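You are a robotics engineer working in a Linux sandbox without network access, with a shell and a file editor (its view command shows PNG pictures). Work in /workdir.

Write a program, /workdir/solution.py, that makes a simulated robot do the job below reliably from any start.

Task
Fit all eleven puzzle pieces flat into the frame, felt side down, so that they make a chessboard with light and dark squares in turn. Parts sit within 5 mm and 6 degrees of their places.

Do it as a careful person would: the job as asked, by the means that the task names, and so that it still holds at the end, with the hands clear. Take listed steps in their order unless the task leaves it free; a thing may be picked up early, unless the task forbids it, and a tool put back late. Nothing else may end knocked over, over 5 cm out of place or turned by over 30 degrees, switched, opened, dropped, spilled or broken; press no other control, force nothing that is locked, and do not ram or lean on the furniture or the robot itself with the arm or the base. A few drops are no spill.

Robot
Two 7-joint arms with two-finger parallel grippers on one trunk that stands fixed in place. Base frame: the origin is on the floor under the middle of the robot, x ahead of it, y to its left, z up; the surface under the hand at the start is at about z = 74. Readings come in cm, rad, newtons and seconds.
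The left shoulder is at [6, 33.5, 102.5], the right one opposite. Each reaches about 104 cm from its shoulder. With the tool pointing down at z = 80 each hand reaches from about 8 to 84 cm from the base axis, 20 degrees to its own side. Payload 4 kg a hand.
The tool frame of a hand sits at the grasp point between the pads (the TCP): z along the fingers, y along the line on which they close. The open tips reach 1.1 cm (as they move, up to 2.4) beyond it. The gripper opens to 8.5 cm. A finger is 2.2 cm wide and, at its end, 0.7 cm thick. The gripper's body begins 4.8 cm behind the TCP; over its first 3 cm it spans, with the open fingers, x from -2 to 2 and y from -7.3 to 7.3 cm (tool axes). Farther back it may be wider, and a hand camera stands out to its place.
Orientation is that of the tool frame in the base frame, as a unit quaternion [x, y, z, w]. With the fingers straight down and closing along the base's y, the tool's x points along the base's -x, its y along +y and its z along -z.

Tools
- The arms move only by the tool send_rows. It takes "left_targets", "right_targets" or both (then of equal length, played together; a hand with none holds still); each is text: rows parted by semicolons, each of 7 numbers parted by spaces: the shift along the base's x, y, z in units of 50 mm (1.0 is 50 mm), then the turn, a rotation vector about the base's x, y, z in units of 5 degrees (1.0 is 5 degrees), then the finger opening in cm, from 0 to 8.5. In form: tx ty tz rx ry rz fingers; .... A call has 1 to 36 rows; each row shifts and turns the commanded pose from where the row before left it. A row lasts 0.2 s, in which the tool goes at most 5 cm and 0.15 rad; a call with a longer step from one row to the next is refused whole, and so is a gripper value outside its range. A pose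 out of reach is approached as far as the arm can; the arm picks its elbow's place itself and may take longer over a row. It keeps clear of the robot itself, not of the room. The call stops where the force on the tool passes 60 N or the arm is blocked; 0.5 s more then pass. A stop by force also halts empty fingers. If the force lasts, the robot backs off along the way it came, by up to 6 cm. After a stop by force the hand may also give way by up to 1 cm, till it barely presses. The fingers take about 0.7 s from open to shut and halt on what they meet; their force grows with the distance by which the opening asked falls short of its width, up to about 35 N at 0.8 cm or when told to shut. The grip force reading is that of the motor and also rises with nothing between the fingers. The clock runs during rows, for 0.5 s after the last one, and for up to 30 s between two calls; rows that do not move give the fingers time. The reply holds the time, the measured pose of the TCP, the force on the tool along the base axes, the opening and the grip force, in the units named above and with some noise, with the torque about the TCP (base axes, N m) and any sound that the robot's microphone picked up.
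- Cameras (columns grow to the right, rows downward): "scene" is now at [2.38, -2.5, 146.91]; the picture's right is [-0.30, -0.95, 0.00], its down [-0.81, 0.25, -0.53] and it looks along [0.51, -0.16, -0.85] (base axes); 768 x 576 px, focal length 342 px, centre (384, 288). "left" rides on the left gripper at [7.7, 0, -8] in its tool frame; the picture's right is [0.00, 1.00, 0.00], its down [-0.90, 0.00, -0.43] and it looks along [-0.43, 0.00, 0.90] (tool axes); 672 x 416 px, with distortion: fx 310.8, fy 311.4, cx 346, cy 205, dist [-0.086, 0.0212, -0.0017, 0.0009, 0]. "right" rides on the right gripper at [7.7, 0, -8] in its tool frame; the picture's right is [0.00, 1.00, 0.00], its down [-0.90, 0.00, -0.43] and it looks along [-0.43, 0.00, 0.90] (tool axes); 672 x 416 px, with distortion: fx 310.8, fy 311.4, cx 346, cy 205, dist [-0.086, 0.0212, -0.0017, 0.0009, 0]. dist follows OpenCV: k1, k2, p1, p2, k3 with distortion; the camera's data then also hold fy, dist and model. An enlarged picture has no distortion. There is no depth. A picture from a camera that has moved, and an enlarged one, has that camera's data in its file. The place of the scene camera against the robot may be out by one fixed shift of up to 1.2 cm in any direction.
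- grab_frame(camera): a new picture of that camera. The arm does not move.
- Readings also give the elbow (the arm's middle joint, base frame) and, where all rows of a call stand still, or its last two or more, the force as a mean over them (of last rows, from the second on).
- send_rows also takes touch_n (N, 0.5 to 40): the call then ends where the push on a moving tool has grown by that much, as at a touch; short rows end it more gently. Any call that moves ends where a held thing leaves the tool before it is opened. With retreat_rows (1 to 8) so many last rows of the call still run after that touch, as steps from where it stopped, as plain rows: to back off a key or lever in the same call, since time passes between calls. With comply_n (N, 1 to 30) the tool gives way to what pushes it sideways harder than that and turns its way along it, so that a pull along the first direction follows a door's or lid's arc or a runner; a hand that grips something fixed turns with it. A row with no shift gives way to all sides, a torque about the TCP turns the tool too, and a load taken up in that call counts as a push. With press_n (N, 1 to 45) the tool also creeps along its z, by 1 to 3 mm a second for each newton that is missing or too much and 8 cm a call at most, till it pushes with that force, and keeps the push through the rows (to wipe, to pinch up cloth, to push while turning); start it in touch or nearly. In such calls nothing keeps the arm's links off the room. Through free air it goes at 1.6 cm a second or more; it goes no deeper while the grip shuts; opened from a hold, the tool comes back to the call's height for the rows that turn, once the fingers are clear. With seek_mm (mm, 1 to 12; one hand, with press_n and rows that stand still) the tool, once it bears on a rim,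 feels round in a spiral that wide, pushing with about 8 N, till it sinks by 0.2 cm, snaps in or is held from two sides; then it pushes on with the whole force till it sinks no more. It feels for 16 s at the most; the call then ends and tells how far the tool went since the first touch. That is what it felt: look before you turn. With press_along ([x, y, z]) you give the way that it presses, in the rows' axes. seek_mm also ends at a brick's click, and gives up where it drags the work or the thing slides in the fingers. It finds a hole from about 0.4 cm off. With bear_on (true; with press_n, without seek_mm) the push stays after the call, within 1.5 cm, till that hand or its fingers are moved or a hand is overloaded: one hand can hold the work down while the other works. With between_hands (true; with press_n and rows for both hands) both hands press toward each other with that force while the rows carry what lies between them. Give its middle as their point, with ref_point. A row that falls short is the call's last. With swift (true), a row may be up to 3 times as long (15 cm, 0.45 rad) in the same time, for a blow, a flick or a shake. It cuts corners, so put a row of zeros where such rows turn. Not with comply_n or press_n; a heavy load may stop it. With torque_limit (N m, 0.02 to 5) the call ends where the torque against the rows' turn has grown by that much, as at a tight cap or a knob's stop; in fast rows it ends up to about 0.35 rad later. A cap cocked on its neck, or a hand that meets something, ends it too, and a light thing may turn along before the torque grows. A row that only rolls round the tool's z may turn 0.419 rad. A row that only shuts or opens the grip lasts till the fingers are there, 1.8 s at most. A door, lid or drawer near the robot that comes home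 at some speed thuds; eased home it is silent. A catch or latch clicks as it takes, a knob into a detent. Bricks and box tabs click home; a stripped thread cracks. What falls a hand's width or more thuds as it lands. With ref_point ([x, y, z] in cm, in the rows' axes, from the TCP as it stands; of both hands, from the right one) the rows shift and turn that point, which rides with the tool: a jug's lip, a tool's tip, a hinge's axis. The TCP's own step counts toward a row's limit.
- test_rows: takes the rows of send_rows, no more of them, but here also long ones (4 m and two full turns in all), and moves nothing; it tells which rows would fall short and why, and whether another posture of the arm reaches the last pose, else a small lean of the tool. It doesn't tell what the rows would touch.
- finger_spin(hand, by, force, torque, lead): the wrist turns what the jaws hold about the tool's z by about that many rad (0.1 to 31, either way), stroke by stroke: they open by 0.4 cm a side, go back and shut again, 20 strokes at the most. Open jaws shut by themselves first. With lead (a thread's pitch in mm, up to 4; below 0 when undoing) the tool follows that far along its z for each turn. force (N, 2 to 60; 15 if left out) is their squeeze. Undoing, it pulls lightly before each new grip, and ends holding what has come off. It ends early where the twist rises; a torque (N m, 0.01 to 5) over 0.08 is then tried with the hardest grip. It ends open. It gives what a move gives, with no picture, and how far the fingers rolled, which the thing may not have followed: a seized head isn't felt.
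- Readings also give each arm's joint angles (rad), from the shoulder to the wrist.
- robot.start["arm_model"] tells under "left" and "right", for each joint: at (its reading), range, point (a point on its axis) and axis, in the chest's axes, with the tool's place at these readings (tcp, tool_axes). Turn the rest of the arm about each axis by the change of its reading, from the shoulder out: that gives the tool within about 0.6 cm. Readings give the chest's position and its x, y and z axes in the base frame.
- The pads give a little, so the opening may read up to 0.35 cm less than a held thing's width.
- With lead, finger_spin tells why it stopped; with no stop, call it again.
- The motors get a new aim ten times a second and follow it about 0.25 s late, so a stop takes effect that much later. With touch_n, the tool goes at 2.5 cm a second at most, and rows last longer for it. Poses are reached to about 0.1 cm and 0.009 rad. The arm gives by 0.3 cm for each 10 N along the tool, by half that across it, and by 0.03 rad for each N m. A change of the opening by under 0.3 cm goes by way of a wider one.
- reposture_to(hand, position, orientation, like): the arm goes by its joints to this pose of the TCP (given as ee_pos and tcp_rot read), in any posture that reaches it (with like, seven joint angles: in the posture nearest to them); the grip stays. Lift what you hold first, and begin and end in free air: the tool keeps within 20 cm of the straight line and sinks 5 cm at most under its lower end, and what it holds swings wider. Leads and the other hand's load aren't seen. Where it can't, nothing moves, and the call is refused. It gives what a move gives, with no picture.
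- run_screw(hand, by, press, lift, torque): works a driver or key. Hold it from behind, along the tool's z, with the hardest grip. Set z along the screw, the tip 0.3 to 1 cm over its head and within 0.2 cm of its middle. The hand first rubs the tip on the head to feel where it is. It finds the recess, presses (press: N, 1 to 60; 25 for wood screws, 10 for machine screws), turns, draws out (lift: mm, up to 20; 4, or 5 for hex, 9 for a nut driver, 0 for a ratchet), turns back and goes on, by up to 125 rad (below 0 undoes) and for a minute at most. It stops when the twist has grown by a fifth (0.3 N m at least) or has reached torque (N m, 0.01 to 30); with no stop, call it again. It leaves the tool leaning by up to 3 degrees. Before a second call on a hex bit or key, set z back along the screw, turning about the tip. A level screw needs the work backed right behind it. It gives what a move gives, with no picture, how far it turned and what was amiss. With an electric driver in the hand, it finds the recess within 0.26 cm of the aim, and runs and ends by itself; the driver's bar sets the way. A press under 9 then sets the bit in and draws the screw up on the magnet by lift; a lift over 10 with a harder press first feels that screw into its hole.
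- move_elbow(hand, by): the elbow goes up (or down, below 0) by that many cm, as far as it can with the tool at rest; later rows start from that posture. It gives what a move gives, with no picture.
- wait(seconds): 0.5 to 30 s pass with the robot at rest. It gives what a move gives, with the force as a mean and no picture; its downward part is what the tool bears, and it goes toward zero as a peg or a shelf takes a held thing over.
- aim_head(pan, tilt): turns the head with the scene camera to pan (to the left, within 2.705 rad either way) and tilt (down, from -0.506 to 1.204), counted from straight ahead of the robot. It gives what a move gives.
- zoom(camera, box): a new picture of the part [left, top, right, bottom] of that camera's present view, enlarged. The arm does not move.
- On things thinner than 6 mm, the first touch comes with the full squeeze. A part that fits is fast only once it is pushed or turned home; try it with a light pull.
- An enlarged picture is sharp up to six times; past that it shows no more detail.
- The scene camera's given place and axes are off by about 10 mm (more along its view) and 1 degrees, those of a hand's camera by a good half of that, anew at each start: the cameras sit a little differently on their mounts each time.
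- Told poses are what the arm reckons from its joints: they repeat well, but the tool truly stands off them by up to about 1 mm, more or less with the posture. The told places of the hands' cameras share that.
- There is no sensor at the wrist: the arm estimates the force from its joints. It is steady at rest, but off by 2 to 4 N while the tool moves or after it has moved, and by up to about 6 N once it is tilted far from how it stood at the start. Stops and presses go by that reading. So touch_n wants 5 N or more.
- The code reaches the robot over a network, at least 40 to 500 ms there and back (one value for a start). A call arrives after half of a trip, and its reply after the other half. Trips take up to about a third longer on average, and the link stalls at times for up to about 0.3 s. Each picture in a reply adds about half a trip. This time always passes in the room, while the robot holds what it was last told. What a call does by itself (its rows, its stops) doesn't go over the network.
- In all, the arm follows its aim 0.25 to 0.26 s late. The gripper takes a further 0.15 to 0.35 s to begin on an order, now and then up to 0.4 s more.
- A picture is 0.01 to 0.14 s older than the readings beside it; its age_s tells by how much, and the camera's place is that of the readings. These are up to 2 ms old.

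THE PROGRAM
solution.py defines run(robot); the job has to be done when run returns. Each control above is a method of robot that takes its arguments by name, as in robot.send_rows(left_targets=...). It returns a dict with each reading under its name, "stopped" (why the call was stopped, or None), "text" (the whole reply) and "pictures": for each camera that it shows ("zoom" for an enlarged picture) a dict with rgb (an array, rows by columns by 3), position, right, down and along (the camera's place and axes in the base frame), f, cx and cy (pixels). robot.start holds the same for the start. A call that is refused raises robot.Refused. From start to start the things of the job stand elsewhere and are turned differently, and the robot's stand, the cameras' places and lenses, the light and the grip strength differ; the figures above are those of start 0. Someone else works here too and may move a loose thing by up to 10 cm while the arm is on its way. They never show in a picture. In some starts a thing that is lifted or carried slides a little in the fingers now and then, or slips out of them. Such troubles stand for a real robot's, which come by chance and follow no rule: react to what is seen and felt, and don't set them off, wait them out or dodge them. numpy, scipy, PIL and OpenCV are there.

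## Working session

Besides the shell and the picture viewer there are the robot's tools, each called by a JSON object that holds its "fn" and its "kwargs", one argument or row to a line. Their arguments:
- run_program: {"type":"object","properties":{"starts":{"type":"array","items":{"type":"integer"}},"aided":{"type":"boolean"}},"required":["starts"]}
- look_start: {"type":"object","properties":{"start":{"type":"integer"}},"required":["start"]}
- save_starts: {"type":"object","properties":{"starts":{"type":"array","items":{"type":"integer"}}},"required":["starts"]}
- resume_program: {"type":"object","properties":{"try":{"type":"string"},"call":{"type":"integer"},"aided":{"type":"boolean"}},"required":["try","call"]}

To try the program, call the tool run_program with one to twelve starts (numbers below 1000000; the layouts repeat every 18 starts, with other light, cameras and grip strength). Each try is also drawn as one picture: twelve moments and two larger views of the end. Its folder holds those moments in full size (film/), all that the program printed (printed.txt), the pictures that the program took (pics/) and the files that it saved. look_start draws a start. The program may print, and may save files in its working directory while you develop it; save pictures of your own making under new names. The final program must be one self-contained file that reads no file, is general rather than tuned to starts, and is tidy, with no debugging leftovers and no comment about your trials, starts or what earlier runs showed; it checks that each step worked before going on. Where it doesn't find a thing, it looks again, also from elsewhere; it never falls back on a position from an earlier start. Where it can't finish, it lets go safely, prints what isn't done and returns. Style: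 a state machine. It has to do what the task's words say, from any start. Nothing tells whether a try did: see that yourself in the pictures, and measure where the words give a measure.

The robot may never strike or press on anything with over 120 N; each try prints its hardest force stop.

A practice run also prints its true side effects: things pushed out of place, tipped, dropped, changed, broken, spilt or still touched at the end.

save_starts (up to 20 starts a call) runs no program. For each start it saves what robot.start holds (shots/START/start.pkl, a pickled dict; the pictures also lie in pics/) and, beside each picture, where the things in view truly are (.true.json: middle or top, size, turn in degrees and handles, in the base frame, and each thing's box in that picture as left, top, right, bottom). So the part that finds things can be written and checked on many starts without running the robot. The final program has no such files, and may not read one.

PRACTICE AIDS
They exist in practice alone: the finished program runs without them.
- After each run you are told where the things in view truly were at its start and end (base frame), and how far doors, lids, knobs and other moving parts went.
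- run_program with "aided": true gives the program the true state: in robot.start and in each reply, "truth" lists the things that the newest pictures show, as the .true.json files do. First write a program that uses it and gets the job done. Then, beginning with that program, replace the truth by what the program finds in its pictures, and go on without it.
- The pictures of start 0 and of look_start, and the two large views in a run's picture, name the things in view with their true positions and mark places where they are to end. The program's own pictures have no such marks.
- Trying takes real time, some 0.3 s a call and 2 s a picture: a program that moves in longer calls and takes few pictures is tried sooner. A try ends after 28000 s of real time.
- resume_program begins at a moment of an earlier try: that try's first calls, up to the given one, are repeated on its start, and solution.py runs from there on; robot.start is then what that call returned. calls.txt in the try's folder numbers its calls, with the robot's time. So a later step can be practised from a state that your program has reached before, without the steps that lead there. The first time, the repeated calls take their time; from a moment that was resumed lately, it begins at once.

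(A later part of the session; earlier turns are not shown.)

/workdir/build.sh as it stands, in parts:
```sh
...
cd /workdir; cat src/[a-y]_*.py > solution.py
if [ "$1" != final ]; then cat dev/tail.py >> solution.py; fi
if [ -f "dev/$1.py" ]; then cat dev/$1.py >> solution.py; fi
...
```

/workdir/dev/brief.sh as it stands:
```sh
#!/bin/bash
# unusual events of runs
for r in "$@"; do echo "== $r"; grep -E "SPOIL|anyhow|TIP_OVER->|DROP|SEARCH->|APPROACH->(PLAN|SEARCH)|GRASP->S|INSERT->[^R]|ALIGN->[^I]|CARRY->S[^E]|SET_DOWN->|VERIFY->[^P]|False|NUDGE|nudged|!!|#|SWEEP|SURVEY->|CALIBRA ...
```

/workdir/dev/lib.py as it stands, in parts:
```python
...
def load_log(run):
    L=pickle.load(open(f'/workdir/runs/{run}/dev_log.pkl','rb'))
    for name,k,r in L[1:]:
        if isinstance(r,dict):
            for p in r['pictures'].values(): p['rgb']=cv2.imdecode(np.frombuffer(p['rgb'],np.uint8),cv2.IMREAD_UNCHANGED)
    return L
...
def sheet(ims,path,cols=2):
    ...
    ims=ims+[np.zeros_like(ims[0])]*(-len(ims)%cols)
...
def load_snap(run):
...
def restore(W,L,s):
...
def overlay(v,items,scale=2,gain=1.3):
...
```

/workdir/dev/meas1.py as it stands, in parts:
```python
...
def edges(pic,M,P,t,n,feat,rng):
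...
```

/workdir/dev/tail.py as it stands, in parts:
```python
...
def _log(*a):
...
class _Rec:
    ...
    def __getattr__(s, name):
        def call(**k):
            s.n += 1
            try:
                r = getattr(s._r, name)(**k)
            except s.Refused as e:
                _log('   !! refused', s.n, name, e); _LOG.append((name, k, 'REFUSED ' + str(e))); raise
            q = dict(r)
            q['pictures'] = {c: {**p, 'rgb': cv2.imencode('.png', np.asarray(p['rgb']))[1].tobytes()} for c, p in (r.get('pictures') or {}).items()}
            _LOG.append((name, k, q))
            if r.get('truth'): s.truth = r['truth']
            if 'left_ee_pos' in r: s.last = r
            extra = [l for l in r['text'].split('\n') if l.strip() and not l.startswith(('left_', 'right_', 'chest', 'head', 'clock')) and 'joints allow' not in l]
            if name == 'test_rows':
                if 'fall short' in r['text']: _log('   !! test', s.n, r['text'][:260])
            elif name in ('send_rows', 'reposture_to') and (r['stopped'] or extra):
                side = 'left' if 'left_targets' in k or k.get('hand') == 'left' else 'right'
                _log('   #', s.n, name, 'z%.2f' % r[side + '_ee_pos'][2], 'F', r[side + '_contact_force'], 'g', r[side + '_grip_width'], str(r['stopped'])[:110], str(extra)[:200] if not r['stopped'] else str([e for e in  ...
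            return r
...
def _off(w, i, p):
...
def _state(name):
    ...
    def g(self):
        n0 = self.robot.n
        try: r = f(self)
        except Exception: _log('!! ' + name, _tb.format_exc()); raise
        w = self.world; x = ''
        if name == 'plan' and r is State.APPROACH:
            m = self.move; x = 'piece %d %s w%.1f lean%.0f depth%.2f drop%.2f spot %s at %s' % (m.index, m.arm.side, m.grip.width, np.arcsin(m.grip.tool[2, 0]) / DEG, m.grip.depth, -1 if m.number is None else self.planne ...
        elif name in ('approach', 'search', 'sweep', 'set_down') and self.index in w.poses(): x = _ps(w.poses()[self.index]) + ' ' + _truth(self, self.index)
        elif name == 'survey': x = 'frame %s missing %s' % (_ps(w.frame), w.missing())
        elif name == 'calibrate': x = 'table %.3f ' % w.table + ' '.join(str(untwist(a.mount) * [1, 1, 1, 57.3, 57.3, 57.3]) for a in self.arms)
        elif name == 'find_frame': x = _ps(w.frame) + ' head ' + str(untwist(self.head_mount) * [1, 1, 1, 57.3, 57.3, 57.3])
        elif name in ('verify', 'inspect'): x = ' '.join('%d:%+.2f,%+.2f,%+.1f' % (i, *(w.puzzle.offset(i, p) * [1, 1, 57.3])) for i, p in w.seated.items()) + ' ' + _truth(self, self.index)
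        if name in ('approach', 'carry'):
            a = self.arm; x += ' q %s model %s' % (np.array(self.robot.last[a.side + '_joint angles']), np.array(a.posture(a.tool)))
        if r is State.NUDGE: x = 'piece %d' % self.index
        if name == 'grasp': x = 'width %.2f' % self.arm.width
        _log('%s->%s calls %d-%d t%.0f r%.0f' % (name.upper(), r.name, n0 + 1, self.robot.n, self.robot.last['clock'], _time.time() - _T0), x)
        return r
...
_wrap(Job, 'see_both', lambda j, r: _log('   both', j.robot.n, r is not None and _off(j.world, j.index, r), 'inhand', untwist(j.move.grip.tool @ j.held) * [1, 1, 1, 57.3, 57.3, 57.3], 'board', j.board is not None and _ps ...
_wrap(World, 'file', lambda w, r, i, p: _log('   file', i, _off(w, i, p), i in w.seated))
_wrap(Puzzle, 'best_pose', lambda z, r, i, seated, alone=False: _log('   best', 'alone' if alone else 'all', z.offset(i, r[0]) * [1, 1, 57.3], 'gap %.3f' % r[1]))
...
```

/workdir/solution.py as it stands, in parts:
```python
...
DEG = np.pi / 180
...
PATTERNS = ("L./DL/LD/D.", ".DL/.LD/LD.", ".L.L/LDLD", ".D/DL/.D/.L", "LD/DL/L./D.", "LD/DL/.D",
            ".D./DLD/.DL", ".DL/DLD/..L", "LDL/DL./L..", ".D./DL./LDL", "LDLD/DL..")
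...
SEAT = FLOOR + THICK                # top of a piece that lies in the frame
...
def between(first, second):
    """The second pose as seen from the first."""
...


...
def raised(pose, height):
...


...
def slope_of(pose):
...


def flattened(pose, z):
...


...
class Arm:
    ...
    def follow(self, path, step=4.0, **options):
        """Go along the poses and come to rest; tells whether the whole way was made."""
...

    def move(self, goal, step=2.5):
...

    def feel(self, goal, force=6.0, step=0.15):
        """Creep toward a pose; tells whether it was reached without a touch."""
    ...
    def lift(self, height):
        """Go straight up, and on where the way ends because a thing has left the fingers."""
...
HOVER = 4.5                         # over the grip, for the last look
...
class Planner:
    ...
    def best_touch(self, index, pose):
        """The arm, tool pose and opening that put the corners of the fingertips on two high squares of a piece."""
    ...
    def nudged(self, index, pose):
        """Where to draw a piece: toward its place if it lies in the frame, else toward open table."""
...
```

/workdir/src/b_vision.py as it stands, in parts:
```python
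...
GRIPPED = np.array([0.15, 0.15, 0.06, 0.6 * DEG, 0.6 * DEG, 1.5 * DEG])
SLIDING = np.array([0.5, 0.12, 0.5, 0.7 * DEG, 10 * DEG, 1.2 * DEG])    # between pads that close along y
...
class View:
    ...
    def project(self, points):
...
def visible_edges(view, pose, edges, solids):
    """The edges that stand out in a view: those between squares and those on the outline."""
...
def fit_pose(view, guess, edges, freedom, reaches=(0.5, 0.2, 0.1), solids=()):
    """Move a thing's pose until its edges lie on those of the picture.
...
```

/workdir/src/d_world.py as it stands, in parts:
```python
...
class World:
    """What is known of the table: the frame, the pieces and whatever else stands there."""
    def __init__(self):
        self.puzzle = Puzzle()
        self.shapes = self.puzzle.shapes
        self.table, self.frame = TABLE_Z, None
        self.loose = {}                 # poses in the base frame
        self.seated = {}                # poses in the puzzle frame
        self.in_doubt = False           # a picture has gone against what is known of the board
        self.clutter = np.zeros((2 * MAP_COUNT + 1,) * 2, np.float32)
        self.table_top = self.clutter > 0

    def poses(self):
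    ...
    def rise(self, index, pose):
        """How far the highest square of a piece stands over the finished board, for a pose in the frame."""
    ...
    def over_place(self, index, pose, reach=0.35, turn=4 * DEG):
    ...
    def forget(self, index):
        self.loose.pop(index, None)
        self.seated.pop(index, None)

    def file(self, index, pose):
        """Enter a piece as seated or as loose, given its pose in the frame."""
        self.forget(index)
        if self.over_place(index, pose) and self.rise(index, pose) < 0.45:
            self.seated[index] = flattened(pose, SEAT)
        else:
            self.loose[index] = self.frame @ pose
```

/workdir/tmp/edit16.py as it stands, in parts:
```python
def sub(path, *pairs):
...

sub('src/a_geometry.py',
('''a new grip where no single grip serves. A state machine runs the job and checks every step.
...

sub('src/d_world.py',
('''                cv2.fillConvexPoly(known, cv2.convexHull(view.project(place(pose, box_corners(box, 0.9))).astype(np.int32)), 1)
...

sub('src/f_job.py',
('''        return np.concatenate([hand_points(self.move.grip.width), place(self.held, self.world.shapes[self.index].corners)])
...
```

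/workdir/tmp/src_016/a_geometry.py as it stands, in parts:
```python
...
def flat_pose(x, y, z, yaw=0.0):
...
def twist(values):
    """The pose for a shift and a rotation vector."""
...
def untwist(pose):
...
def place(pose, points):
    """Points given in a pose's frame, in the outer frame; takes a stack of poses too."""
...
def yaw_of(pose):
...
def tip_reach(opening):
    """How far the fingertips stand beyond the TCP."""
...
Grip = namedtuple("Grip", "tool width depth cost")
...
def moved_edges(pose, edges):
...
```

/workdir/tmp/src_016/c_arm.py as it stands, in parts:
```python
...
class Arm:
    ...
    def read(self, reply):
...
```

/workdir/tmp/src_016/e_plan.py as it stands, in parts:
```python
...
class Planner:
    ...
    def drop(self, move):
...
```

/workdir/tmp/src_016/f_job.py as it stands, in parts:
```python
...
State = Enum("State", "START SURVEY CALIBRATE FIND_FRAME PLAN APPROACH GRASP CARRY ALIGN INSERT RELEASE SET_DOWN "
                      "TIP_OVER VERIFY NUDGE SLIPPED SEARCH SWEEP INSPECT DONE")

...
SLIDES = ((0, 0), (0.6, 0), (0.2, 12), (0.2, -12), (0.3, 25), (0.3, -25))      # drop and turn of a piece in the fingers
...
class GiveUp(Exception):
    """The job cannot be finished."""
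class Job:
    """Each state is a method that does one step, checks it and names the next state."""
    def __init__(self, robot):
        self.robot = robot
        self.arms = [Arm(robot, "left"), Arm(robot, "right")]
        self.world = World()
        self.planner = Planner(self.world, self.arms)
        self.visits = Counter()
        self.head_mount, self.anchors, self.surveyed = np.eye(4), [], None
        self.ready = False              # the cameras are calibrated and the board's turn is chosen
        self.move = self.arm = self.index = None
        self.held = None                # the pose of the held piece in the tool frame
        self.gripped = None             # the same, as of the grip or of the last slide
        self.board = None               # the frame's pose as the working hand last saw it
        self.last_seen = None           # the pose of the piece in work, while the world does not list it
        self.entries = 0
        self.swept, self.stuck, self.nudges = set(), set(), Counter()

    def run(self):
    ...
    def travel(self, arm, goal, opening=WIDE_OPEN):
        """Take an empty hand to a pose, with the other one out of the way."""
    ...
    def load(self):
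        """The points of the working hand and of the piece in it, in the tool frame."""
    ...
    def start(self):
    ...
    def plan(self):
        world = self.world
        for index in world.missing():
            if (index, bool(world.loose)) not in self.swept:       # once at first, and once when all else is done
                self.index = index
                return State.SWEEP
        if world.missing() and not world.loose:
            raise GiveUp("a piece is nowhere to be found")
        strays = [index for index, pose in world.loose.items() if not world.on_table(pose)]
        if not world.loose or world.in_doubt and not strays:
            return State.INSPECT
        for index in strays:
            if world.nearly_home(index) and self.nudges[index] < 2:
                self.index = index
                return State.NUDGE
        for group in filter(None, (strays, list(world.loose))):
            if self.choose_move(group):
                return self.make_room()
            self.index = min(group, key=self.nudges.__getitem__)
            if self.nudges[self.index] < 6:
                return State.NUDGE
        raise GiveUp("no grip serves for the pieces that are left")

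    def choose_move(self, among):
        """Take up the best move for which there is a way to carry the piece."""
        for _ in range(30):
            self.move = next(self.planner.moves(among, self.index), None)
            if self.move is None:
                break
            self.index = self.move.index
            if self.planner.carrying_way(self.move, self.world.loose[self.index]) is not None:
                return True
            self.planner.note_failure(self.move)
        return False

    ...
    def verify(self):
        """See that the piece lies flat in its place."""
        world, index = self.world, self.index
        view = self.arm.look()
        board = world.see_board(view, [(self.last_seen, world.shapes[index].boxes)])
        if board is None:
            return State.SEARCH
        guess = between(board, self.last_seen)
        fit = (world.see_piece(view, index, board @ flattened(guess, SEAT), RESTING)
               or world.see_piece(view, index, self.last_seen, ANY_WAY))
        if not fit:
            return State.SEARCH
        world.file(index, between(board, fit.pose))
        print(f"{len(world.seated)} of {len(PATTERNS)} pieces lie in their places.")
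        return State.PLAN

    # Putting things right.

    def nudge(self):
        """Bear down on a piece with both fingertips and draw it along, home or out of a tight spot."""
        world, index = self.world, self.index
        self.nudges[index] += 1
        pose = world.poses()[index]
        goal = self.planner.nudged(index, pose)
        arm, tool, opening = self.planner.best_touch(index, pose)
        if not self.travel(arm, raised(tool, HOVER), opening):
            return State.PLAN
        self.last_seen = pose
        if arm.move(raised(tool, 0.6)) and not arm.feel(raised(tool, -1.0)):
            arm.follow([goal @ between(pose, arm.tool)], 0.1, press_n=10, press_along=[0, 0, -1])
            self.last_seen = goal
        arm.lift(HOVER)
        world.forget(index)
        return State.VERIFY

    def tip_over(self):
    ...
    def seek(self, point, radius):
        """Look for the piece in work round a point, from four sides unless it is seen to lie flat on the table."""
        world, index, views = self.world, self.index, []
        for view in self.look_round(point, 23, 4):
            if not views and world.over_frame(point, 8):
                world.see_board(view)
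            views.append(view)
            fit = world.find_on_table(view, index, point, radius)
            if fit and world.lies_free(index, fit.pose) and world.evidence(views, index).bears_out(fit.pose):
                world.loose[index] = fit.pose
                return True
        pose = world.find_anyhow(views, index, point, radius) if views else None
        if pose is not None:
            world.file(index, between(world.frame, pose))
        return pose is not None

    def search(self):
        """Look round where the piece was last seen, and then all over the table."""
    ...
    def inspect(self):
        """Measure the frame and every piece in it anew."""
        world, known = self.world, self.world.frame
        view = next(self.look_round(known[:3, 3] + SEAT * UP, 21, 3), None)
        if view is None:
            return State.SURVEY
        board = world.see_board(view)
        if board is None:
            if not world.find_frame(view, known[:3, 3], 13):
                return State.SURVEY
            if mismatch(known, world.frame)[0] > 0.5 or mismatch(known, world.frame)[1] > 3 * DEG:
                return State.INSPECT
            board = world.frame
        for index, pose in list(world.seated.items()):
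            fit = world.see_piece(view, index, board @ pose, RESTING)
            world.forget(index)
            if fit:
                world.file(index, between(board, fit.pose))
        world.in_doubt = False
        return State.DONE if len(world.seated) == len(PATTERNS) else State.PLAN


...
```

```bash
cd /workdir; tail -42 runs/025_start1088/dev_log.txt | cut -c1-175; grep -n "piece 9" runs/025_start1088/dev_log.txt | cut -c1-150; ls runs/025_start1088 runs/025_start1088/film | head -30
```

```text
   both 349 [-0.09 -0.04 -0.6d z+2.18 s0.3] inhand [ 0.05  0.04 -0.01 -0.16  0.25 -0.02] board (73.85 -7.02 74.03 y-89.8 s0.3)
   best alone [-0.01 -0.01 -0.68] gap 0.063
ALIGN->INSERT calls 345-352 t546 r840 
   both 354 [+0.04 +0.03 -0.7d z+0.90 s0.2] inhand [ 0.04  0.06 -0.01 -0.19  0.26 -0.06] board (73.87 -7.00 74.01 y-89.8 s0.3)
   best all [0. 0. 0.] gap 0.047
INSERT->RELEASE calls 353-355 t551 r848 
RELEASE->VERIFY calls 356-357 t555 r851 
   file 1 [+0.04 -0.03 -0.2d z-0.01 s1.7] True
VERIFY->PLAN calls 358-358 t555 r852 0:-0.07,+0.04,+0.1 8:-0.07,+0.07,-0.0 10:-0.03,+0.08,-0.2 7:+0.04,+0.11,+0.3 4:+0.03,+0.09,-0.2 3:+0.03,+0.04,-0.0 2:+0.04,-0.03,+0.4 5:+0
   best alone [-0.01  0.03  0.48] gap 0.032
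PLAN->APPROACH calls 359-358 t555 r853 piece 9 left w5.9 lean31 depth1.35 drop1.47 spot (60.50 12.50 75.77 y-100.0 s0.0) at (85.73 14.97 75.77 y143.8 s0.0)
APPROACH->GRASP calls 359-364 t565 r863 (85.61 14.71 75.76 y143.6 s0.0)  q [ 0.06  1.16 -0.18  0.82 -0.16  0.71  0.63] model [67.56  0.73 -0.72]
GRASP->CARRY calls 365-372 t579 r877 width 5.95
CARRY->SET_DOWN calls 373-374 t584 r886  q [ 0.99  1.21  0.95  1.09 -0.36  1.28 -1.7 ] model [63.9   1.33  2.22]
SET_DOWN->PLAN calls 375-379 t594 r899 (60.50 12.54 75.77 y-100.0 s0.0) 
   best alone [-0.01  0.03  0.48] gap 0.032
PLAN->APPROACH calls 380-379 t594 r899 piece 9 right w3.9 lean25 depth0.78 drop0.90 spot False at (60.50 12.54 75.77 y-100.0 s0.0)
APPROACH->GRASP calls 380-385 t603 r912 (60.62 12.39 75.76 y-99.8 s0.0)  q [ 0.79  1.04 -0.17  0.99  0.64  0.98 -1.36] model [65.07  0.95 -1.28]
GRASP->CARRY calls 386-392 t616 r925 width 3.92
CARRY->ALIGN calls 393-394 t619 r931  q [ 0.33  1.11 -0.3   0.91  0.63  0.81 -0.77] model [66.33  0.76 -0.6 ]
   both 395 [-0.06 +0.07 +0.1d z+2.71 s0.4] inhand [ 0.05 -0.03 -0.04  0.28  0.14  0.13] board (73.87 -7.03 73.97 y-89.8 s0.2)
   best alone [-0.    0.02  0.48] gap 0.021
ALIGN->INSERT calls 395-398 t624 r939 
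   both 400 [-0.02 +0.03 +0.7d z+0.92 s0.3] inhand [ 0.01 -0.01 -0.01  0.09  0.12  0.09] board (73.86 -7.01 73.99 y-89.8 s0.1)
   best all [0. 0. 0.] gap 0.028
INSERT->RELEASE calls 399-401 t629 r947 
RELEASE->VERIFY calls 402-403 t632 r951 
   file 9 [+0.02 -0.09 -0.6d z+0.07 s4.1] True
VERIFY->PLAN calls 404-404 t632 r952 0:-0.07,+0.04,+0.1 8:-0.07,+0.05,+0.0 10:-0.04,+0.08,-0.1 7:+0.04,+0.10,+0.5 4:+0.03,+0.09,-0.2 3:+0.03,+0.04,-0.0 2:+0.04,-0.03,+0.4 5:+0
PLAN->INSPECT calls 405-404 t632 r952 
   file 0 [-0.09 +0.05 +0.5d z-0.03 s0.8] True
   file 8 [-0.07 +0.06 +0.0d z+0.00 s0.5] True
   file 10 [-0.02 +0.08 -0.1d z-0.03 s0.2] True
   file 7 [+0.05 +0.09 +0.4d z+0.01 s1.7] True
   file 4 [+0.04 +0.08 +0.0d z-0.14 s1.0] True
   file 3 [+0.06 +0.02 -0.2d z-0.10 s0.6] True
   file 2 [+0.03 -0.01 +0.3d z+0.03 s1.0] True
   file 5 [+0.06 -0.01 -0.6d z-0.27 s0.5] True
   file 6 [+0.00 +0.04 -0.3d z-0.11 s1.7] True
   file 1 [+0.03 -0.03 -0.3d z-0.06 s0.8] True
   file 9 [-0.02 -0.02 -0.3d z+0.09 s2.1] True
INSPECT->DONE calls 405-407 t635 r956 0:-0.09,+0.05,+0.5 8:-0.07,+0.06,+0.0 10:-0.02,+0.08,-0.1 7:+0.05,+0.09,+0.4 4:+0.04,+0.08,+0.0 3:+0.06,+0.02,-0.2 2:+0.03,-0.01,+0.3 5:+
176:PLAN->APPROACH calls 359-358 t555 r853 piece 9 left w5.9 lean31 depth1.35 drop1.47 spot (60.50 12.50 75.77 y-100.0 s0.0) at (85.73 14.97 75.77 y14
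182:PLAN->APPROACH calls 380-379 t594 r899 piece 9 right w3.9 lean25 depth0.78 drop0.90 spot False at (60.50 12.54 75.77 y-100.0 s0.0)
runs/025_start1088:
calls.txt
dev_log.pkl
dev_log.txt
dev_snap.pkl
film
film.png
pics
printed.txt
solution.py

runs/025_start1088/film:
00_0s.png
01_34s.png
02_72s.png
03_101s.png
04_122s.png
05_153s.png
06_215s.png
07_270s.png
08_335s.png
09_418s.png
10_572s.png
11_640s.png
```

```bash
cd /workdir/runs; ../dev/brief.sh 025_start* | grep -v "CALIBRATE->FIND\|INSPECT->DONE\|PLAN->INSPECT\|missing \[\]\|SET_DOWN\| # " | cut -c1-110
```

```text
== 025_start1002
CALIBRATE->CALIBRATE 11-30 table 73.980 [ 0.18 0.45 -0.35 0.66 -0.01 -0.18] [0. 0. 0. 0. 0. 0.]
GRASP->SEARCH 70-78 width 5.52
SEARCH->PLAN 79-81 (37.35 -42.88 75.78 y-33.7 s0.0) 
== 025_start1006
CALIBRATE->CALIBRATE 10-29 table 74.040 [-0.09 0.39 0.71 0.18 0.43 0.15] [0. 0. 0. 0. 0. 0.]
GRASP->SLIPPED 68-75 width 2.64
SEARCH->PLAN 78-80 (78.39 -24.46 75.82 y54.1 s0.0) 
CARRY->SLIPPED 122-124 
 anyhow 1 4 (57.44 -19.03 77.05 y-3.5 s23.4)
 file 1 [-2.31 -6.08 -19.9d z+0.43 s23.4] False
SEARCH->PLAN 127-138 (57.44 -19.03 77.05 y-3.5 s23.4) 
GRASP->SLIPPED 367-374 width 4.64
SEARCH->PLAN 377-379 (70.44 24.62 75.82 y-79.3 s0.0) 
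 both 395 False inhand [0. 0. 0. 0. 0. 0.] board (59.55 -6.86 74.01 y16.3 s0.3)
ALIGN->CARRY 395-397 
== 025_start1014
CALIBRATE->CALIBRATE 8-27 table 73.990 [ 0.27 -0.19 0.97 0.5 -0.34 -0.53] [0. 0. 0. 0. 0. 0.]
CARRY->SLIPPED 236-237 
 anyhow 4 4 (77.75 -19.57 75.93 y88.0 s90.0)
 file 4 [-1.37 -11.80 +98.7d z-0.67 s90.0] False
SEARCH->PLAN 240-256 (77.75 -19.57 75.93 y88.0 s90.0) 
TIP_OVER->SEARCH 273-277 
SEARCH->PLAN 278-280 (70.41 -25.27 75.79 y81.9 s0.0) 
CARRY->SLIPPED 381-382 
SEARCH->PLAN 385-387 (61.11 12.95 75.79 y-0.4 s0.0) 
== 025_start1019
CALIBRATE->CALIBRATE 10-29 table 73.980 [ 0.39 -0.51 1.05 -0.36 0.03 -0.02] [0. 0. 0. 0. 0. 0.]
INSERT->ALIGN 329-331 
== 025_start1042
CALIBRATE->CALIBRATE 11-30 table 74.010 [ 0.24 -0.38 0.06 -0.38 0.62 0.43] [0. 0. 0. 0. 0. 0.]
GRASP->SLIPPED 267-275 width 2.65
SEARCH->PLAN 278-280 (50.00 -29.96 75.76 y-48.8 s0.0) 
== 025_start1046
CALIBRATE->CALIBRATE 10-29 table 73.990 [ 1.02 -0.38 0.47 0.16 0.41 -0.13] [0. 0. 0. 0. 0. 0.]
== 025_start1047
CALIBRATE->CALIBRATE 10-29 table 73.970 [-0.33 -0.07 -0.75 -0.49 -0.13 -0.43] [0. 0. 0. 0. 0. 0.]
APPROACH->SEARCH 113-117 
SEARCH->PLAN 118-120 (51.44 -29.30 75.76 y156.3 s0.0) 
== 025_start1073
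CALIBRATE->CALIBRATE 9-28 table 73.990 [-0.33 0.28 0.86 0.5 -0.23 -0.65] [0. 0. 0. 0. 0. 0.]
APPROACH->SEARCH 84-86 
SEARCH->PLAN 87-89 (60.46 -55.23 75.78 y-145.9 s0.0) 
== 025_start1081
CALIBRATE->CALIBRATE 10-29 table 73.970 [ 0.73 0.35 0.51 -0.46 0.19 -0.45] [0. 0. 0. 0. 0. 0.]
== 025_start1088
CALIBRATE->CALIBRATE 10-29 table 73.940 [ 0.09 -0.08 1.57 -0.17 -0.27 -0.41] [0. 0. 0. 0. 0. 0.]
APPROACH->PLAN 175-177 (68.14 -28.12 75.77 y34.7 s0.0) 
APPROACH->PLAN 326-330 (59.06 -28.69 75.77 y179.0 s0.0) 
== 025_start1097
CALIBRATE->CALIBRATE 11-30 table 73.990 [ 0.19 -0.2 0.75 0.39 -0.28 -0.32] [0. 0. 0. 0. 0. 0.]
== 025_start1100
CALIBRATE->CALIBRATE 10-29 table 73.980 [-0.1 -0.34 -1.09 -0.82 -0.46 -0.44] [0. 0. 0. 0. 0. 0.]
APPROACH->SEARCH 200-204 
SEARCH->PLAN 205-207 (45.03 -5.50 75.77 y-91.8 s0.0) 
```

```bash
cd /workdir && cat > dev/t_flat.py <<'E'
exec(open('dev/lib.py').read())
import re
rows=[]
for d in sorted(glob.glob('runs/0*_start*')):
    if d[5:8] not in sys.argv[1:]: continue
    lines=open(d+'/dev_log.txt').read().split('\n'); pend=[]; drop=0
    for l in lines:
        m=re.search(r'drop(-?[\d.]+)',l)
        if m: drop=float(m[1])
        m=re.match(r'\s+file (\d+) \[(\S+) (\S+) (\S+)d z(\S+) s(\S+)\] True',l)
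        if m: pend.append((int(m[1]),float(m[5]),float(m[6]),float(m[2]),float(m[3])))
        elif re.match(r'[A-Z_]+->',l):
            rows+=[(l.split('->')[0],d[5:],drop,*p) for p in pend]; pend=[]
for st in ('VERIFY','INSPECT'):
    R=[r for r in rows if r[0]==st]; z=np.array([r[4] for r in R]); s=np.array([r[5] for r in R])
    print(st,len(R),'z pct',np.percentile(z,[1,5,50,95,99]),'slope pct',np.percentile(s,[50,80,90,95,99]))
    print('  ',[(r[1],r[2],r[3],r[4],r[5]) for r in sorted(R,key=lambda r:-r[5])[:8]])
    print('  ',[(r[1],r[2],r[3],r[4],r[5]) for r in sorted(R,key=lambda r:-r[4])[:5]])
R=[r for r in rows if r[0]=='VERIFY']; d=np.array([r[2] for r in R]); print('drops',[(t,int((d>t).sum())) for t in (0,0.3,0.6)])
E
python dev/t_flat.py 010 016 025; python - <<'E'
exec(open('/workdir/dev/lib.py').read())
L=load_log('025_start1088'); S,_,_=load_snap('025_start1088'); W=World(); ims=[]
for n in (400,404,407):
    v=restore(W,L,S[n]); p=W.frame@W.puzzle.slots[9]; c=v.project(p[None,:3,3])[0].astype(int)
    im=overlay(v,[],3); x,y=np.clip(3*c-260,0,(672*3-520,416*3-520)); ims.append(im[y:y+520,x:x+520])
sheet(ims,'/workdir/tmp/v.png',3)
E
```

```text
VERIFY 352 z pct [-0.16 -0.12  0.01  0.11  0.18] slope pct [0.5 1.  1.4 1.7 2.4]
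   [('025_start1088', 0.9, 9, 0.07, 4.1), ('025_start1014', 0.05, 9, -0.14, 3.1), ('016_start44', 0.0, 3, -0.16, 2.4), ('016_start47', 0.0, 7, -0.12, 2.4), ('025_start1014', 0.05, 6, -0.04, 2.4), ('010_start30', 0.0, 1, -0.03, 2.3), ('010_start28', 0.0, 4, -0.02, 2.2), ('010_start28', 0.9, 1, -0.03, 2.1)]
   [('025_start1100', 0.0, 3, 0.23, 1.5), ('025_start1100', 0.0, 5, 0.2, 1.5), ('016_start43', 0.0, 1, 0.18, 1.3), ('025_start1006', 0.0, 5, 0.18, 1.2), ('025_start1100', 0.9, 6, 0.18, 1.2)]
INSPECT 352 z pct [-0.225 -0.165 -0.01   0.08   0.135] slope pct [0.6   1.08  1.4   1.8   2.449]
   [('010_start30', 0.9, 6, -0.14, 2.7), ('016_start37', 0.9, 6, -0.17, 2.7), ('010_start28', 0.9, 6, -0.26, 2.6), ('025_start1081', 0.9, 6, -0.15, 2.5), ('025_start1019', 0.9, 6, -0.05, 2.4), ('010_start29', 0.9, 6, -0.02, 2.3), ('016_start39', 0.9, 6, -0.09, 2.2), ('016_start46', 0.9, 6, -0.2, 2.2)]
   [('025_start1100', 0.9, 3, 0.4, 0.6), ('025_start1100', 0.9, 1, 0.23, 1.3), ('010_start35', 0.9, 1, 0.17, 1.1), ('016_start38', 0.9, 1, 0.14, 1.0), ('025_start1006', 0.9, 6, 0.13, 1.0)]
drops [(0, 88), (0.3, 64), (0.6, 58)]
```

View /workdir/tmp/v.png

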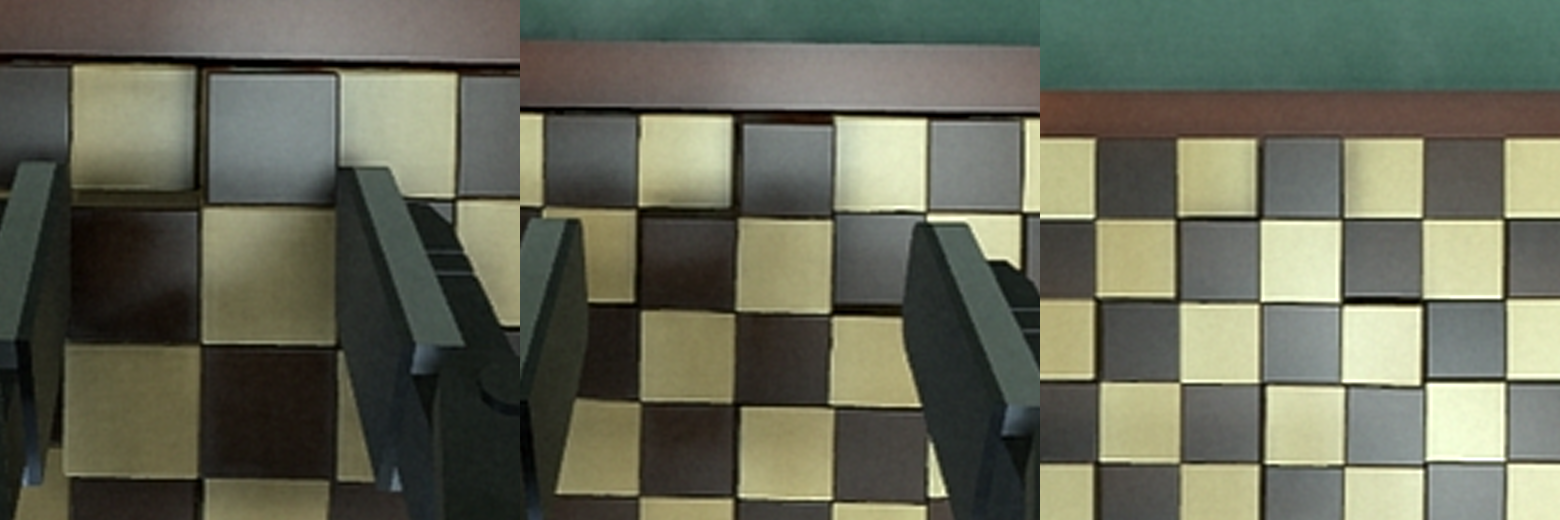

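```bash
cd /workdir && python - <<'E'
exec(open('tmp/edit16.py').read().split("sub('src/a_geo")[0])
sub('src/d_world.py',
('''        self.seated = {}                # poses in the puzzle frame
''','''        self.seated = {}                # poses in the puzzle frame
        self.unsettled = {}             # seated pieces that may not lie quite flat, as they were seen
'''),
('''        self.loose.pop(index, None)
        self.seated.pop(index, None)

    def file(self, index, pose):
        """Enter a piece as seated or as loose, given its pose in the frame."""
        self.forget(index)
        if self.over_place(index, pose) and self.rise(index, pose) < 0.45:
            self.seated[index] = flattened(pose, SEAT)
''','''        for poses in (self.loose, self.seated, self.unsettled):
            poses.pop(index, None)

    def file(self, index, pose, fell=False):
        """Enter a piece as seated or as loose, given its pose in the frame and whether it fell there."""
        self.forget(index)
        if self.over_place(index, pose) and self.rise(index, pose) < 0.45:
            self.seated[index] = flattened(pose, SEAT)
            if fell or slope_of(pose) > 2.5 * DEG:
                self.unsettled[index] = pose
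'''))
sub('src/f_job.py',
('"TIP_OVER VERIFY NUDGE SLIPPED','"TIP_OVER VERIFY PRESS NUDGE SLIPPED'),
('''        self.swept, self.stuck, self.nudges = set(), set(), Counter()
''','''        self.swept, self.stuck = set(), set()
        self.presses, self.nudges = Counter(), Counter()
'''),
('''            raise GiveUp("a piece is nowhere to be found")
''','''            raise GiveUp("a piece is nowhere to be found")
        for index in self.to_press():
            self.index = index
            return State.PRESS
'''),
('''    def choose_move(self, among):
''','''    def to_press(self):
        return [index for index in self.world.unsettled if self.presses[index] < 3]

    def choose_move(self, among):
'''),
('''        world.file(index, between(board, fit.pose))
        print(f"{len(world.seated)} of {len(PATTERNS)} pieces lie in their places.")
        return State.PLAN
''','''        world.file(index, between(board, fit.pose), fell=world.rise(index, guess) > 0.4)
        return State.PLAN
'''),
('''    def nudge(self):
        """Bear down on a piece with both fingertips and draw it along, home or out of a tight spot."""
        world, index = self.world, self.index
        self.nudges[index] += 1
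        pose = world.poses()[index]
        goal = self.planner.nudged(index, pose)
        arm, tool, opening = self.planner.best_touch(index, pose)
        if not self.travel(arm, raised(tool, HOVER), opening):
            return State.PLAN
        self.last_seen = pose
        if arm.move(raised(tool, 0.6)) and not arm.feel(raised(tool, -1.0)):
            arm.follow([goal @ between(pose, arm.tool)], 0.1, press_n=10, press_along=[0, 0, -1])
            self.last_seen = goal
        arm.lift(HOVER)
        world.forget(index)
        return State.VERIFY
''','''    def bear_down(self, pose, goal):
        """Push on the piece in work with both fingertips, and take it from one pose to another."""
        arm, tool, opening = self.planner.best_touch(self.index, pose)
        if not self.travel(arm, raised(tool, HOVER), opening):
            return State.PLAN
        self.last_seen = pose
        if arm.move(raised(tool, 0.6)) and not arm.feel(raised(tool, -1.0)):
            arm.follow([goal @ between(pose, arm.tool)], 0.1, press_n=10, press_along=[0, 0, -1])
            self.last_seen = goal
        arm.lift(HOVER)
        self.world.forget(self.index)
        return State.VERIFY

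    def press(self):
        """Press a piece home that fell into its place or looks aslant there."""
        world, index = self.world, self.index
        self.presses[index] += 1
        return self.bear_down(world.frame @ world.unsettled[index], world.poses()[index])

    def nudge(self):
        """Draw a piece along, home or out of a tight spot."""
        self.nudges[self.index] += 1
        pose = self.world.poses()[self.index]
        return self.bear_down(pose, self.planner.nudged(self.index, pose))
'''),
('''            world.file(index, between(world.frame, pose))
        return pose is not None
''','''            world.file(index, between(world.frame, pose), fell=True)
        return pose is not None
'''),
('''        return State.DONE if len(world.seated) == len(PATTERNS) else State.PLAN
''','''        return State.DONE if len(world.seated) == len(PATTERNS) and not self.to_press() else State.PLAN
'''))
sub('dev/tail.py',
("lambda w, r, i, p: _log('   file', i, _off(w, i, p), i in w.seated))","lambda w, r, i, p, fell=False: _log('   file', i, _off(w, i, p), i in w.seated, 'unsettled' * (i in w.unsettled)))"),
("if r is State.NUDGE: x","if r in (State.NUDGE, State.PRESS): x"),
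("            elif name in ('send_rows', 'reposture_to') and (r['stopped'] or extra):","            elif name in ('send_rows', 'reposture_to') and (r['stopped'] or extra or 'press_n' in k):"))
E
cat > dev/mkresume.py <<'E'
# python dev/mkresume.py RUN SNAP_CALL STATE : appends a harness to solution.py (dev build) that restores the state at that look
import sys,pickle,base64,zlib,numpy as np
run,n,state=sys.argv[1],int(sys.argv[2]),sys.argv[3]
S,cl,top=pickle.load(open(f'runs/{run}/dev_snap.pkl','rb'))
s=next(x for x in S if x['n']==n); s=dict(s,solids=None,mounts={x['side']:x['mount'] for x in S},clutter=cl,top=top)
blob=base64.b64encode(zlib.compress(pickle.dumps(s))).decode()
open('solution.py','a').write(f'''
import base64, zlib
_S = _pk.loads(zlib.decompress(base64.b64decode("{blob}")))
def _start(j):
    w = j.world; s = _S
    j.robot.start['pictures'] = {{k: {{'rgb': np.zeros((416, 672, 3))}} for k in ('left', 'right')}}
    w.table, w.frame, w.loose, w.seated = s['table'], s['frame'], s['loose'], s['seated']
    w.clutter, w.table_top = s['clutter'].astype(np.float32), s['top']
    for a in j.arms:
        a.mount, a.calibrated, a.opening = s['mounts'][a.side], True, a.width
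        if a.side == s['side']: j.arm = a
    j.index, j.last_seen, j.ready, j.anchors = s['index'], s['last_seen'], True, [None]
    return State.{state}
Job.start = _start
''')
E
sed -i 's/NUDGE|nudged/NUDGE|PRESS|nudged/' dev/brief.sh; ./build.sh dev && python dev/mkresume.py 025_start1088 404 VERIFY; sed -n 400,406p runs/025_start1088/calls.txt | cut -c1-120
```

```text
2034 solution.py
400 627.2 s zoom
401 628.8 s send_rows
402 630.4 s send_rows
403 632.4 s send_rows
404 632.6 s zoom
405 633.1 s test_rows
406 634.9 s send_rows
```

{"fn": "resume_program", "kwargs": {
  "try": "025_start1088",
  "call": 403,
  "aided": true
}}

```text
start 1088: the program ran to its end; ended at 662 s after 13 calls; force stops 0; side effects: none; picture: runs/026_start1088/film.png
truly, at the start (base frame, cm): puzzle frame middle [73.7, -7.0, 74.8], turned -90.0 degrees; puzzle piece middle [57.1, -10.9, 74.9], turned -35.0 degrees; puzzle piece middle [59.0, -28.8, 74.9], turned 179.0 degrees; puzzle piece middle [66.5, -49.5, 74.9], turned -100.0 degrees; puzzle piece middle [83.0, 34.4, 74.9], turned -140.0 degrees; puzzle piece middle [68.1, -28.1, 74.9], turned 35.0 degrees; puzzle piece middle [55.1, 2.6, 74.9], turned 101.0 degrees; puzzle piece middle [70.9, 17.6, 74.9], turned 32.0 degrees; puzzle piece middle [78.1, -29.1, 74.9], turned -109.0 degrees; puzzle piece middle [71.6, 8.1, 74.9], turned -88.0 degrees; puzzle piece middle [85.7, 14.8, 74.9], turned 143.0 degrees; puzzle piece middle [57.1, 13.7, 74.9], turned -91.0 degrees; trackball ball middle [76.6, -43.9, 76.5], turned -150.0 degrees
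truly, at the end (base frame, cm): puzzle frame middle [73.8, -7.0, 74.8], turned -90.0 degrees; puzzle piece middle [69.8, -0.9, 75.7], turned -90.0 degrees; puzzle piece middle [68.8, -4.1, 75.7], turned -90.0 degrees; puzzle piece middle [67.7, -9.1, 75.7], turned -90.0 degrees; puzzle piece middle [69.8, -13.0, 75.7], turned -90.0 degrees; puzzle piece middle [71.9, -11.0, 75.7], turned -90.0 degrees; puzzle piece middle [72.8, -7.1, 75.7], turned -91.0 degrees; puzzle piece middle [74.8, -2.0, 75.7], turned -90.0 degrees; puzzle piece middle [76.9, -12.0, 75.7], turned -90.0 degrees; puzzle piece middle [78.8, -1.9, 75.7], turned -90.0 degrees; puzzle piece middle [78.8, -6.0, 75.7], turned -90.0 degrees; puzzle piece middle [79.8, -11.0, 75.7], turned -90.0 degrees; gear cover middle [59.7, -65.0, 75.3], turned -90.0 degrees
All eleven pieces lie in the frame.
```

```bash
cd /workdir && head -12 runs/026_start1088/dev_log.txt | cut -c1-200; cat runs/026_start1088/calls.txt | tail -14; python - <<'E'
import pickle
L=pickle.load(open('/workdir/runs/026_start1088/dev_log.pkl','rb'))
for n,(name,k,r) in enumerate(L[:11]):
    if name=='send_rows':
        s='left' if 'left_targets' in k else 'right'
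        print(n,{a:b for a,b in k.items() if 'targets' not in a},r[s+'_ee_pos'],r[s+'_contact_force'],r[s+'_grip_width'],str(r['stopped'])[:60])
E
```

```text
   file 9 [+0.01 -0.08 -0.5d z+0.09 s4.3] True unsettled
VERIFY->PLAN calls 1-1 t632 r889 0:-0.07,+0.04,+0.1 8:-0.07,+0.05,-0.0 10:-0.04,+0.08,-0.0 7:+0.04,+0.10,+0.5 4:+0.03,+0.09,-0.2 3:+0.03,+0.04,-0.0 2:+0.04,-0.03,+0.4 5:+0.07,-0.02,-0.8 6:+0.03,+0.04,
PLAN->PRESS calls 2-1 t632 r889 piece 9
   # 5 send_rows z79.11 F [0.3, 0.0, 0.3] g 3.71 stopped in row 12 (right hand): the force on the tool changed by as much as was asked; the commanded pose now  []
   # 6 send_rows z79.13 F [1.1, 0.3, 8.3] g 3.81 None []
PRESS->VERIFY calls 2-7 t655 r909 
   file 9 [+0.01 +0.02 -0.4d z+0.00 s0.5] True 
VERIFY->PLAN calls 8-8 t655 r910 0:-0.08,+0.03,+0.0 8:-0.07,+0.06,+0.0 10:-0.03,+0.07,-0.1 7:+0.04,+0.10,+0.5 4:+0.03,+0.09,-0.2 3:+0.03,+0.04,-0.0 2:+0.04,-0.03,+0.4 5:+0.07,-0.02,-0.8 6:+0.03,+0.04,
PLAN->INSPECT calls 9-8 t655 r910 
   file 0 [-0.08 +0.04 +0.1d z+0.02 s0.5] True 
   file 8 [-0.08 +0.08 +0.0d z-0.01 s0.2] True 
   file 10 [-0.02 +0.08 +0.1d z-0.03 s0.4] True 
403 632.4 s send_rows
404 642.3 s zoom
405 642.8 s test_rows
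406 645.8 s send_rows
407 647.4 s send_rows
408 650.5 s send_rows
409 652.6 s send_rows
410 654.6 s send_rows
411 654.9 s zoom
412 655.3 s test_rows
413 657.1 s send_rows
414 657.4 s zoom
415 658.0 s test_rows
416 662.1 s send_rows
3 {} [78.67, -5.34, 83.72] [0.8, 0.2, -0.1] 3.71 None
4 {} [78.65, -5.26, 79.97] [0.8, 0.3, 1.7] 3.71 None
5 {'touch_n': 6.0} [78.65, -5.2, 79.11] [0.3, 0.0, 0.3] 3.71 stopped in row 12 (right hand): the force on the tool change
6 {'press_n': 10, 'press_along': [0, 0, -1]} [79.16, -5.29, 79.13] [1.1, 0.3, 8.3] 3.81 None
7 {} [78.82, -5.23, 82.75] [0.3, -1.2, -2.0] 3.71 None
10 {} [72.13, -10.05, 86.96] [-0.1, -1.0, -1.2] 8.51 None
```

```bash
cd /workdir && python - <<'E'
exec(open('tmp/edit16.py').read().split("sub('src/a_geo")[0])
sub('src/f_job.py',
('''        for index in self.to_press():
            self.index = index
            return State.PRESS
''','''        if self.to_press():
            self.index = self.to_press()[0]
            return State.PRESS
'''),
('''        world, index = self.world, self.index
        self.presses[index] += 1
        return self.bear_down(world.frame @ world.unsettled[index], world.poses()[index])
''','''        self.presses[self.index] += 1
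        pose = self.world.frame @ self.world.unsettled[self.index]
        return self.bear_down(pose, pose)
'''))
E
grep -B5 -A10 "both 395 False" runs/025_start1006/dev_log.txt | cut -c1-170; python - <<'E'
exec(open('/workdir/dev/lib.py').read())
L=load_log('025_start1006'); S,_,_=load_snap('025_start1006'); W=World(); ims=[]
for n in (395,397):
    if n not in S: continue
    s=S[n]; v=restore(W,L,s); sh=W.shapes[s['index']]
    ims.append(overlay(v,[(place(s['tool']@s['held'],sh.edges[:,:3]),(0,0,255))],1))
sheet(ims,'/workdir/tmp/v.png',2)
E
```

```text
   best alone [ 0.06 -0.04  0.61] gap 0.080
PLAN->APPROACH calls 380-379 t587 r853 piece 8 left w5.9 lean0 depth0.78 drop0.00 spot False at (70.44 24.62 75.82 y-79.3 s0.0)
APPROACH->GRASP calls 380-383 t590 r858 (70.40 24.58 75.82 y-79.2 s0.0)  q [ 0.07  1.01 -0.08  0.96  0.07  1.17 -1.9 ] model [65.31  1.17  1.87]
GRASP->CARRY calls 384-391 t603 r874 width 5.97
CARRY->ALIGN calls 392-394 t613 r887  q [ 0.24  1.13 -1.03  1.26  0.96  1.25  1.58] model [59.38  0.97 -2.17]
   both 395 False inhand [0. 0. 0. 0. 0. 0.] board (59.55 -6.86 74.01 y16.3 s0.3)
ALIGN->CARRY calls 395-397 t616 r894 
CARRY->SET_DOWN calls 398-399 t619 r900  q [ 0.67  1.21 -0.98  0.96  0.93  1.35  1.35] model [65.33  1.15 -1.79]
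   # 402 send_rows z77.10 F [-1.0, 0.4, 0.9] g 5.92 stopped in row 13 (left hand): the force on the tool changed by as much as was asked; the commanded pose now l []
SET_DOWN->PLAN calls 400-404 t628 r912 (42.51 -20.55 75.82 y20.1 s0.0) 
   best alone [ 0.06 -0.04  0.61] gap 0.080
PLAN->APPROACH calls 405-404 t628 r912 piece 8 left w5.9 lean0 depth0.78 drop0.00 spot False at (42.51 -20.55 75.82 y20.1 s0.0)
APPROACH->GRASP calls 405-408 t634 r921 (42.38 -20.48 75.82 y20.0 s0.0)  q [ 0.84  1.05 -0.41  0.97  0.38  1.19 -1.56] model [65.51  1.17  1.36]
GRASP->CARRY calls 409-413 t643 r928 width 5.97
CARRY->ALIGN calls 414-415 t646 r933  q [ 0.45  0.94 -0.46  1.27  0.43  1.02 -1.25] model [59.6   0.98  0.96]
   both 416 [+0.08 +0.02 -0.6d z+2.51 s0.7] inhand [ 0.02 -0.06 -0.11  0.01  0.53 -0.84] board (59.47 -7.08 74.02 y15.6 s0.1)
```

View /workdir/tmp/v.png

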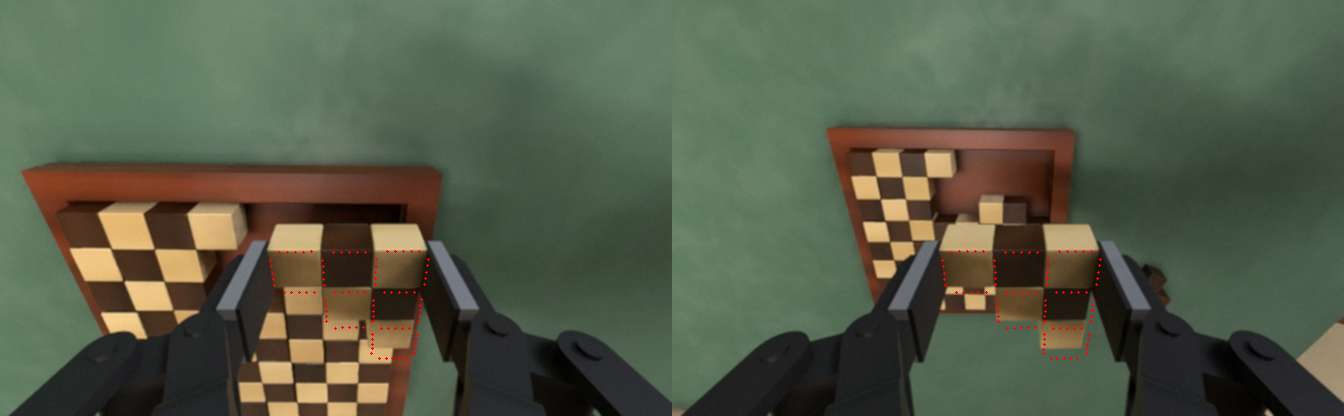

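```bash
cd /workdir && python - <<'E'
exec(open('/workdir/dev/lib.py').read())
L=load_log('025_start1006'); S,_,_=load_snap('025_start1006'); W=World(); ims=[]
for n in (395,397):
    s=S[n]; view=restore(W,L,s); sh=W.shapes[s['index']]; grip=Grip(*s['grip']); tool=s['tool']
    pads = flattened(grip.tool @ flat_pose(0, 0, tip_reach(grip.width) - 0.5), -0.4)
    edges = moved_edges(np.linalg.inv(pads), sh.light_edges)
    fits=[fit_pose(view, tool @ s['gripped'] @ pads, edges, GRIPPED, (0.3, 0.15, 0.1))]+[fit_pose(view, tool @ s['held'] @ pads @ twist([0, 0, -drop, 0, turn * DEG, 0]), edges, SLIDING,(0.5, 0.3, 0.15, 0.1)) for drop, turn in SLIDES]
    for f in fits: print(n,'%.2f'%f.support,len(f.marks.points),untwist(between(tool@s['gripped']@pads,f.pose))*[1,1,1,57,57,57])
    f=max(fits,key=lambda f:f.support)
    im=overlay(view,[(place(f.pose,visible_edges(view,f.pose,edges,())[:,:3]),(0,0,255)),(f.marks.pixels,(0,255,0))],3); ims.append(im[600:1150,720:1360])
    print('yaw pads vs tool', yaw_of(pads)/DEG, yaw_of(grip.tool)/DEG)
sheet(ims,'/workdir/tmp/v.png',2)
E
```

```text
395 0.56 35 [ 0.183  0.093 -0.088 -0.004 -0.187 -1.539]
395 0.55 34 [ 0.233  0.095 -0.084 -0.338  5.678 -0.981]
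395 0.60 36 [ 0.108  0.09  -0.155 -0.013 -3.476 -0.066]
395 0.54 33 [ 0.205  0.091 -0.121 -0.483  5.876 -0.957]
395 0.63 39 [ 0.115  0.091 -0.146 -0.015 -3.544 -0.08 ]
395 0.44 26 [ 0.313  0.078 -0.011 -0.272 24.708 -0.04 ]
395 0.62 37 [ 0.114  0.09  -0.145 -0.042 -3.578 -0.081]
yaw pads vs tool 180.0 180.0
397 0.62 40 [ 0.15   0.077 -0.115 -0.034 -0.377 -1.161]
397 0.83 54 [ 0.076  0.08  -0.157  0.107 -3.729 -0.054]
397 0.82 53 [ 0.076  0.081 -0.161  0.142 -3.659 -0.044]
397 0.80 52 [ 0.09   0.081 -0.161  0.218 -3.497 -0.074]
397 0.83 54 [ 0.064  0.08  -0.156  0.014 -3.898 -0.036]
397 0.78 51 [ 0.096  0.081 -0.163  0.273 -3.383 -0.082]
397 0.83 54 [ 0.05   0.08  -0.154 -0.106 -4.1   -0.016]
yaw pads vs tool 180.0 180.0
```

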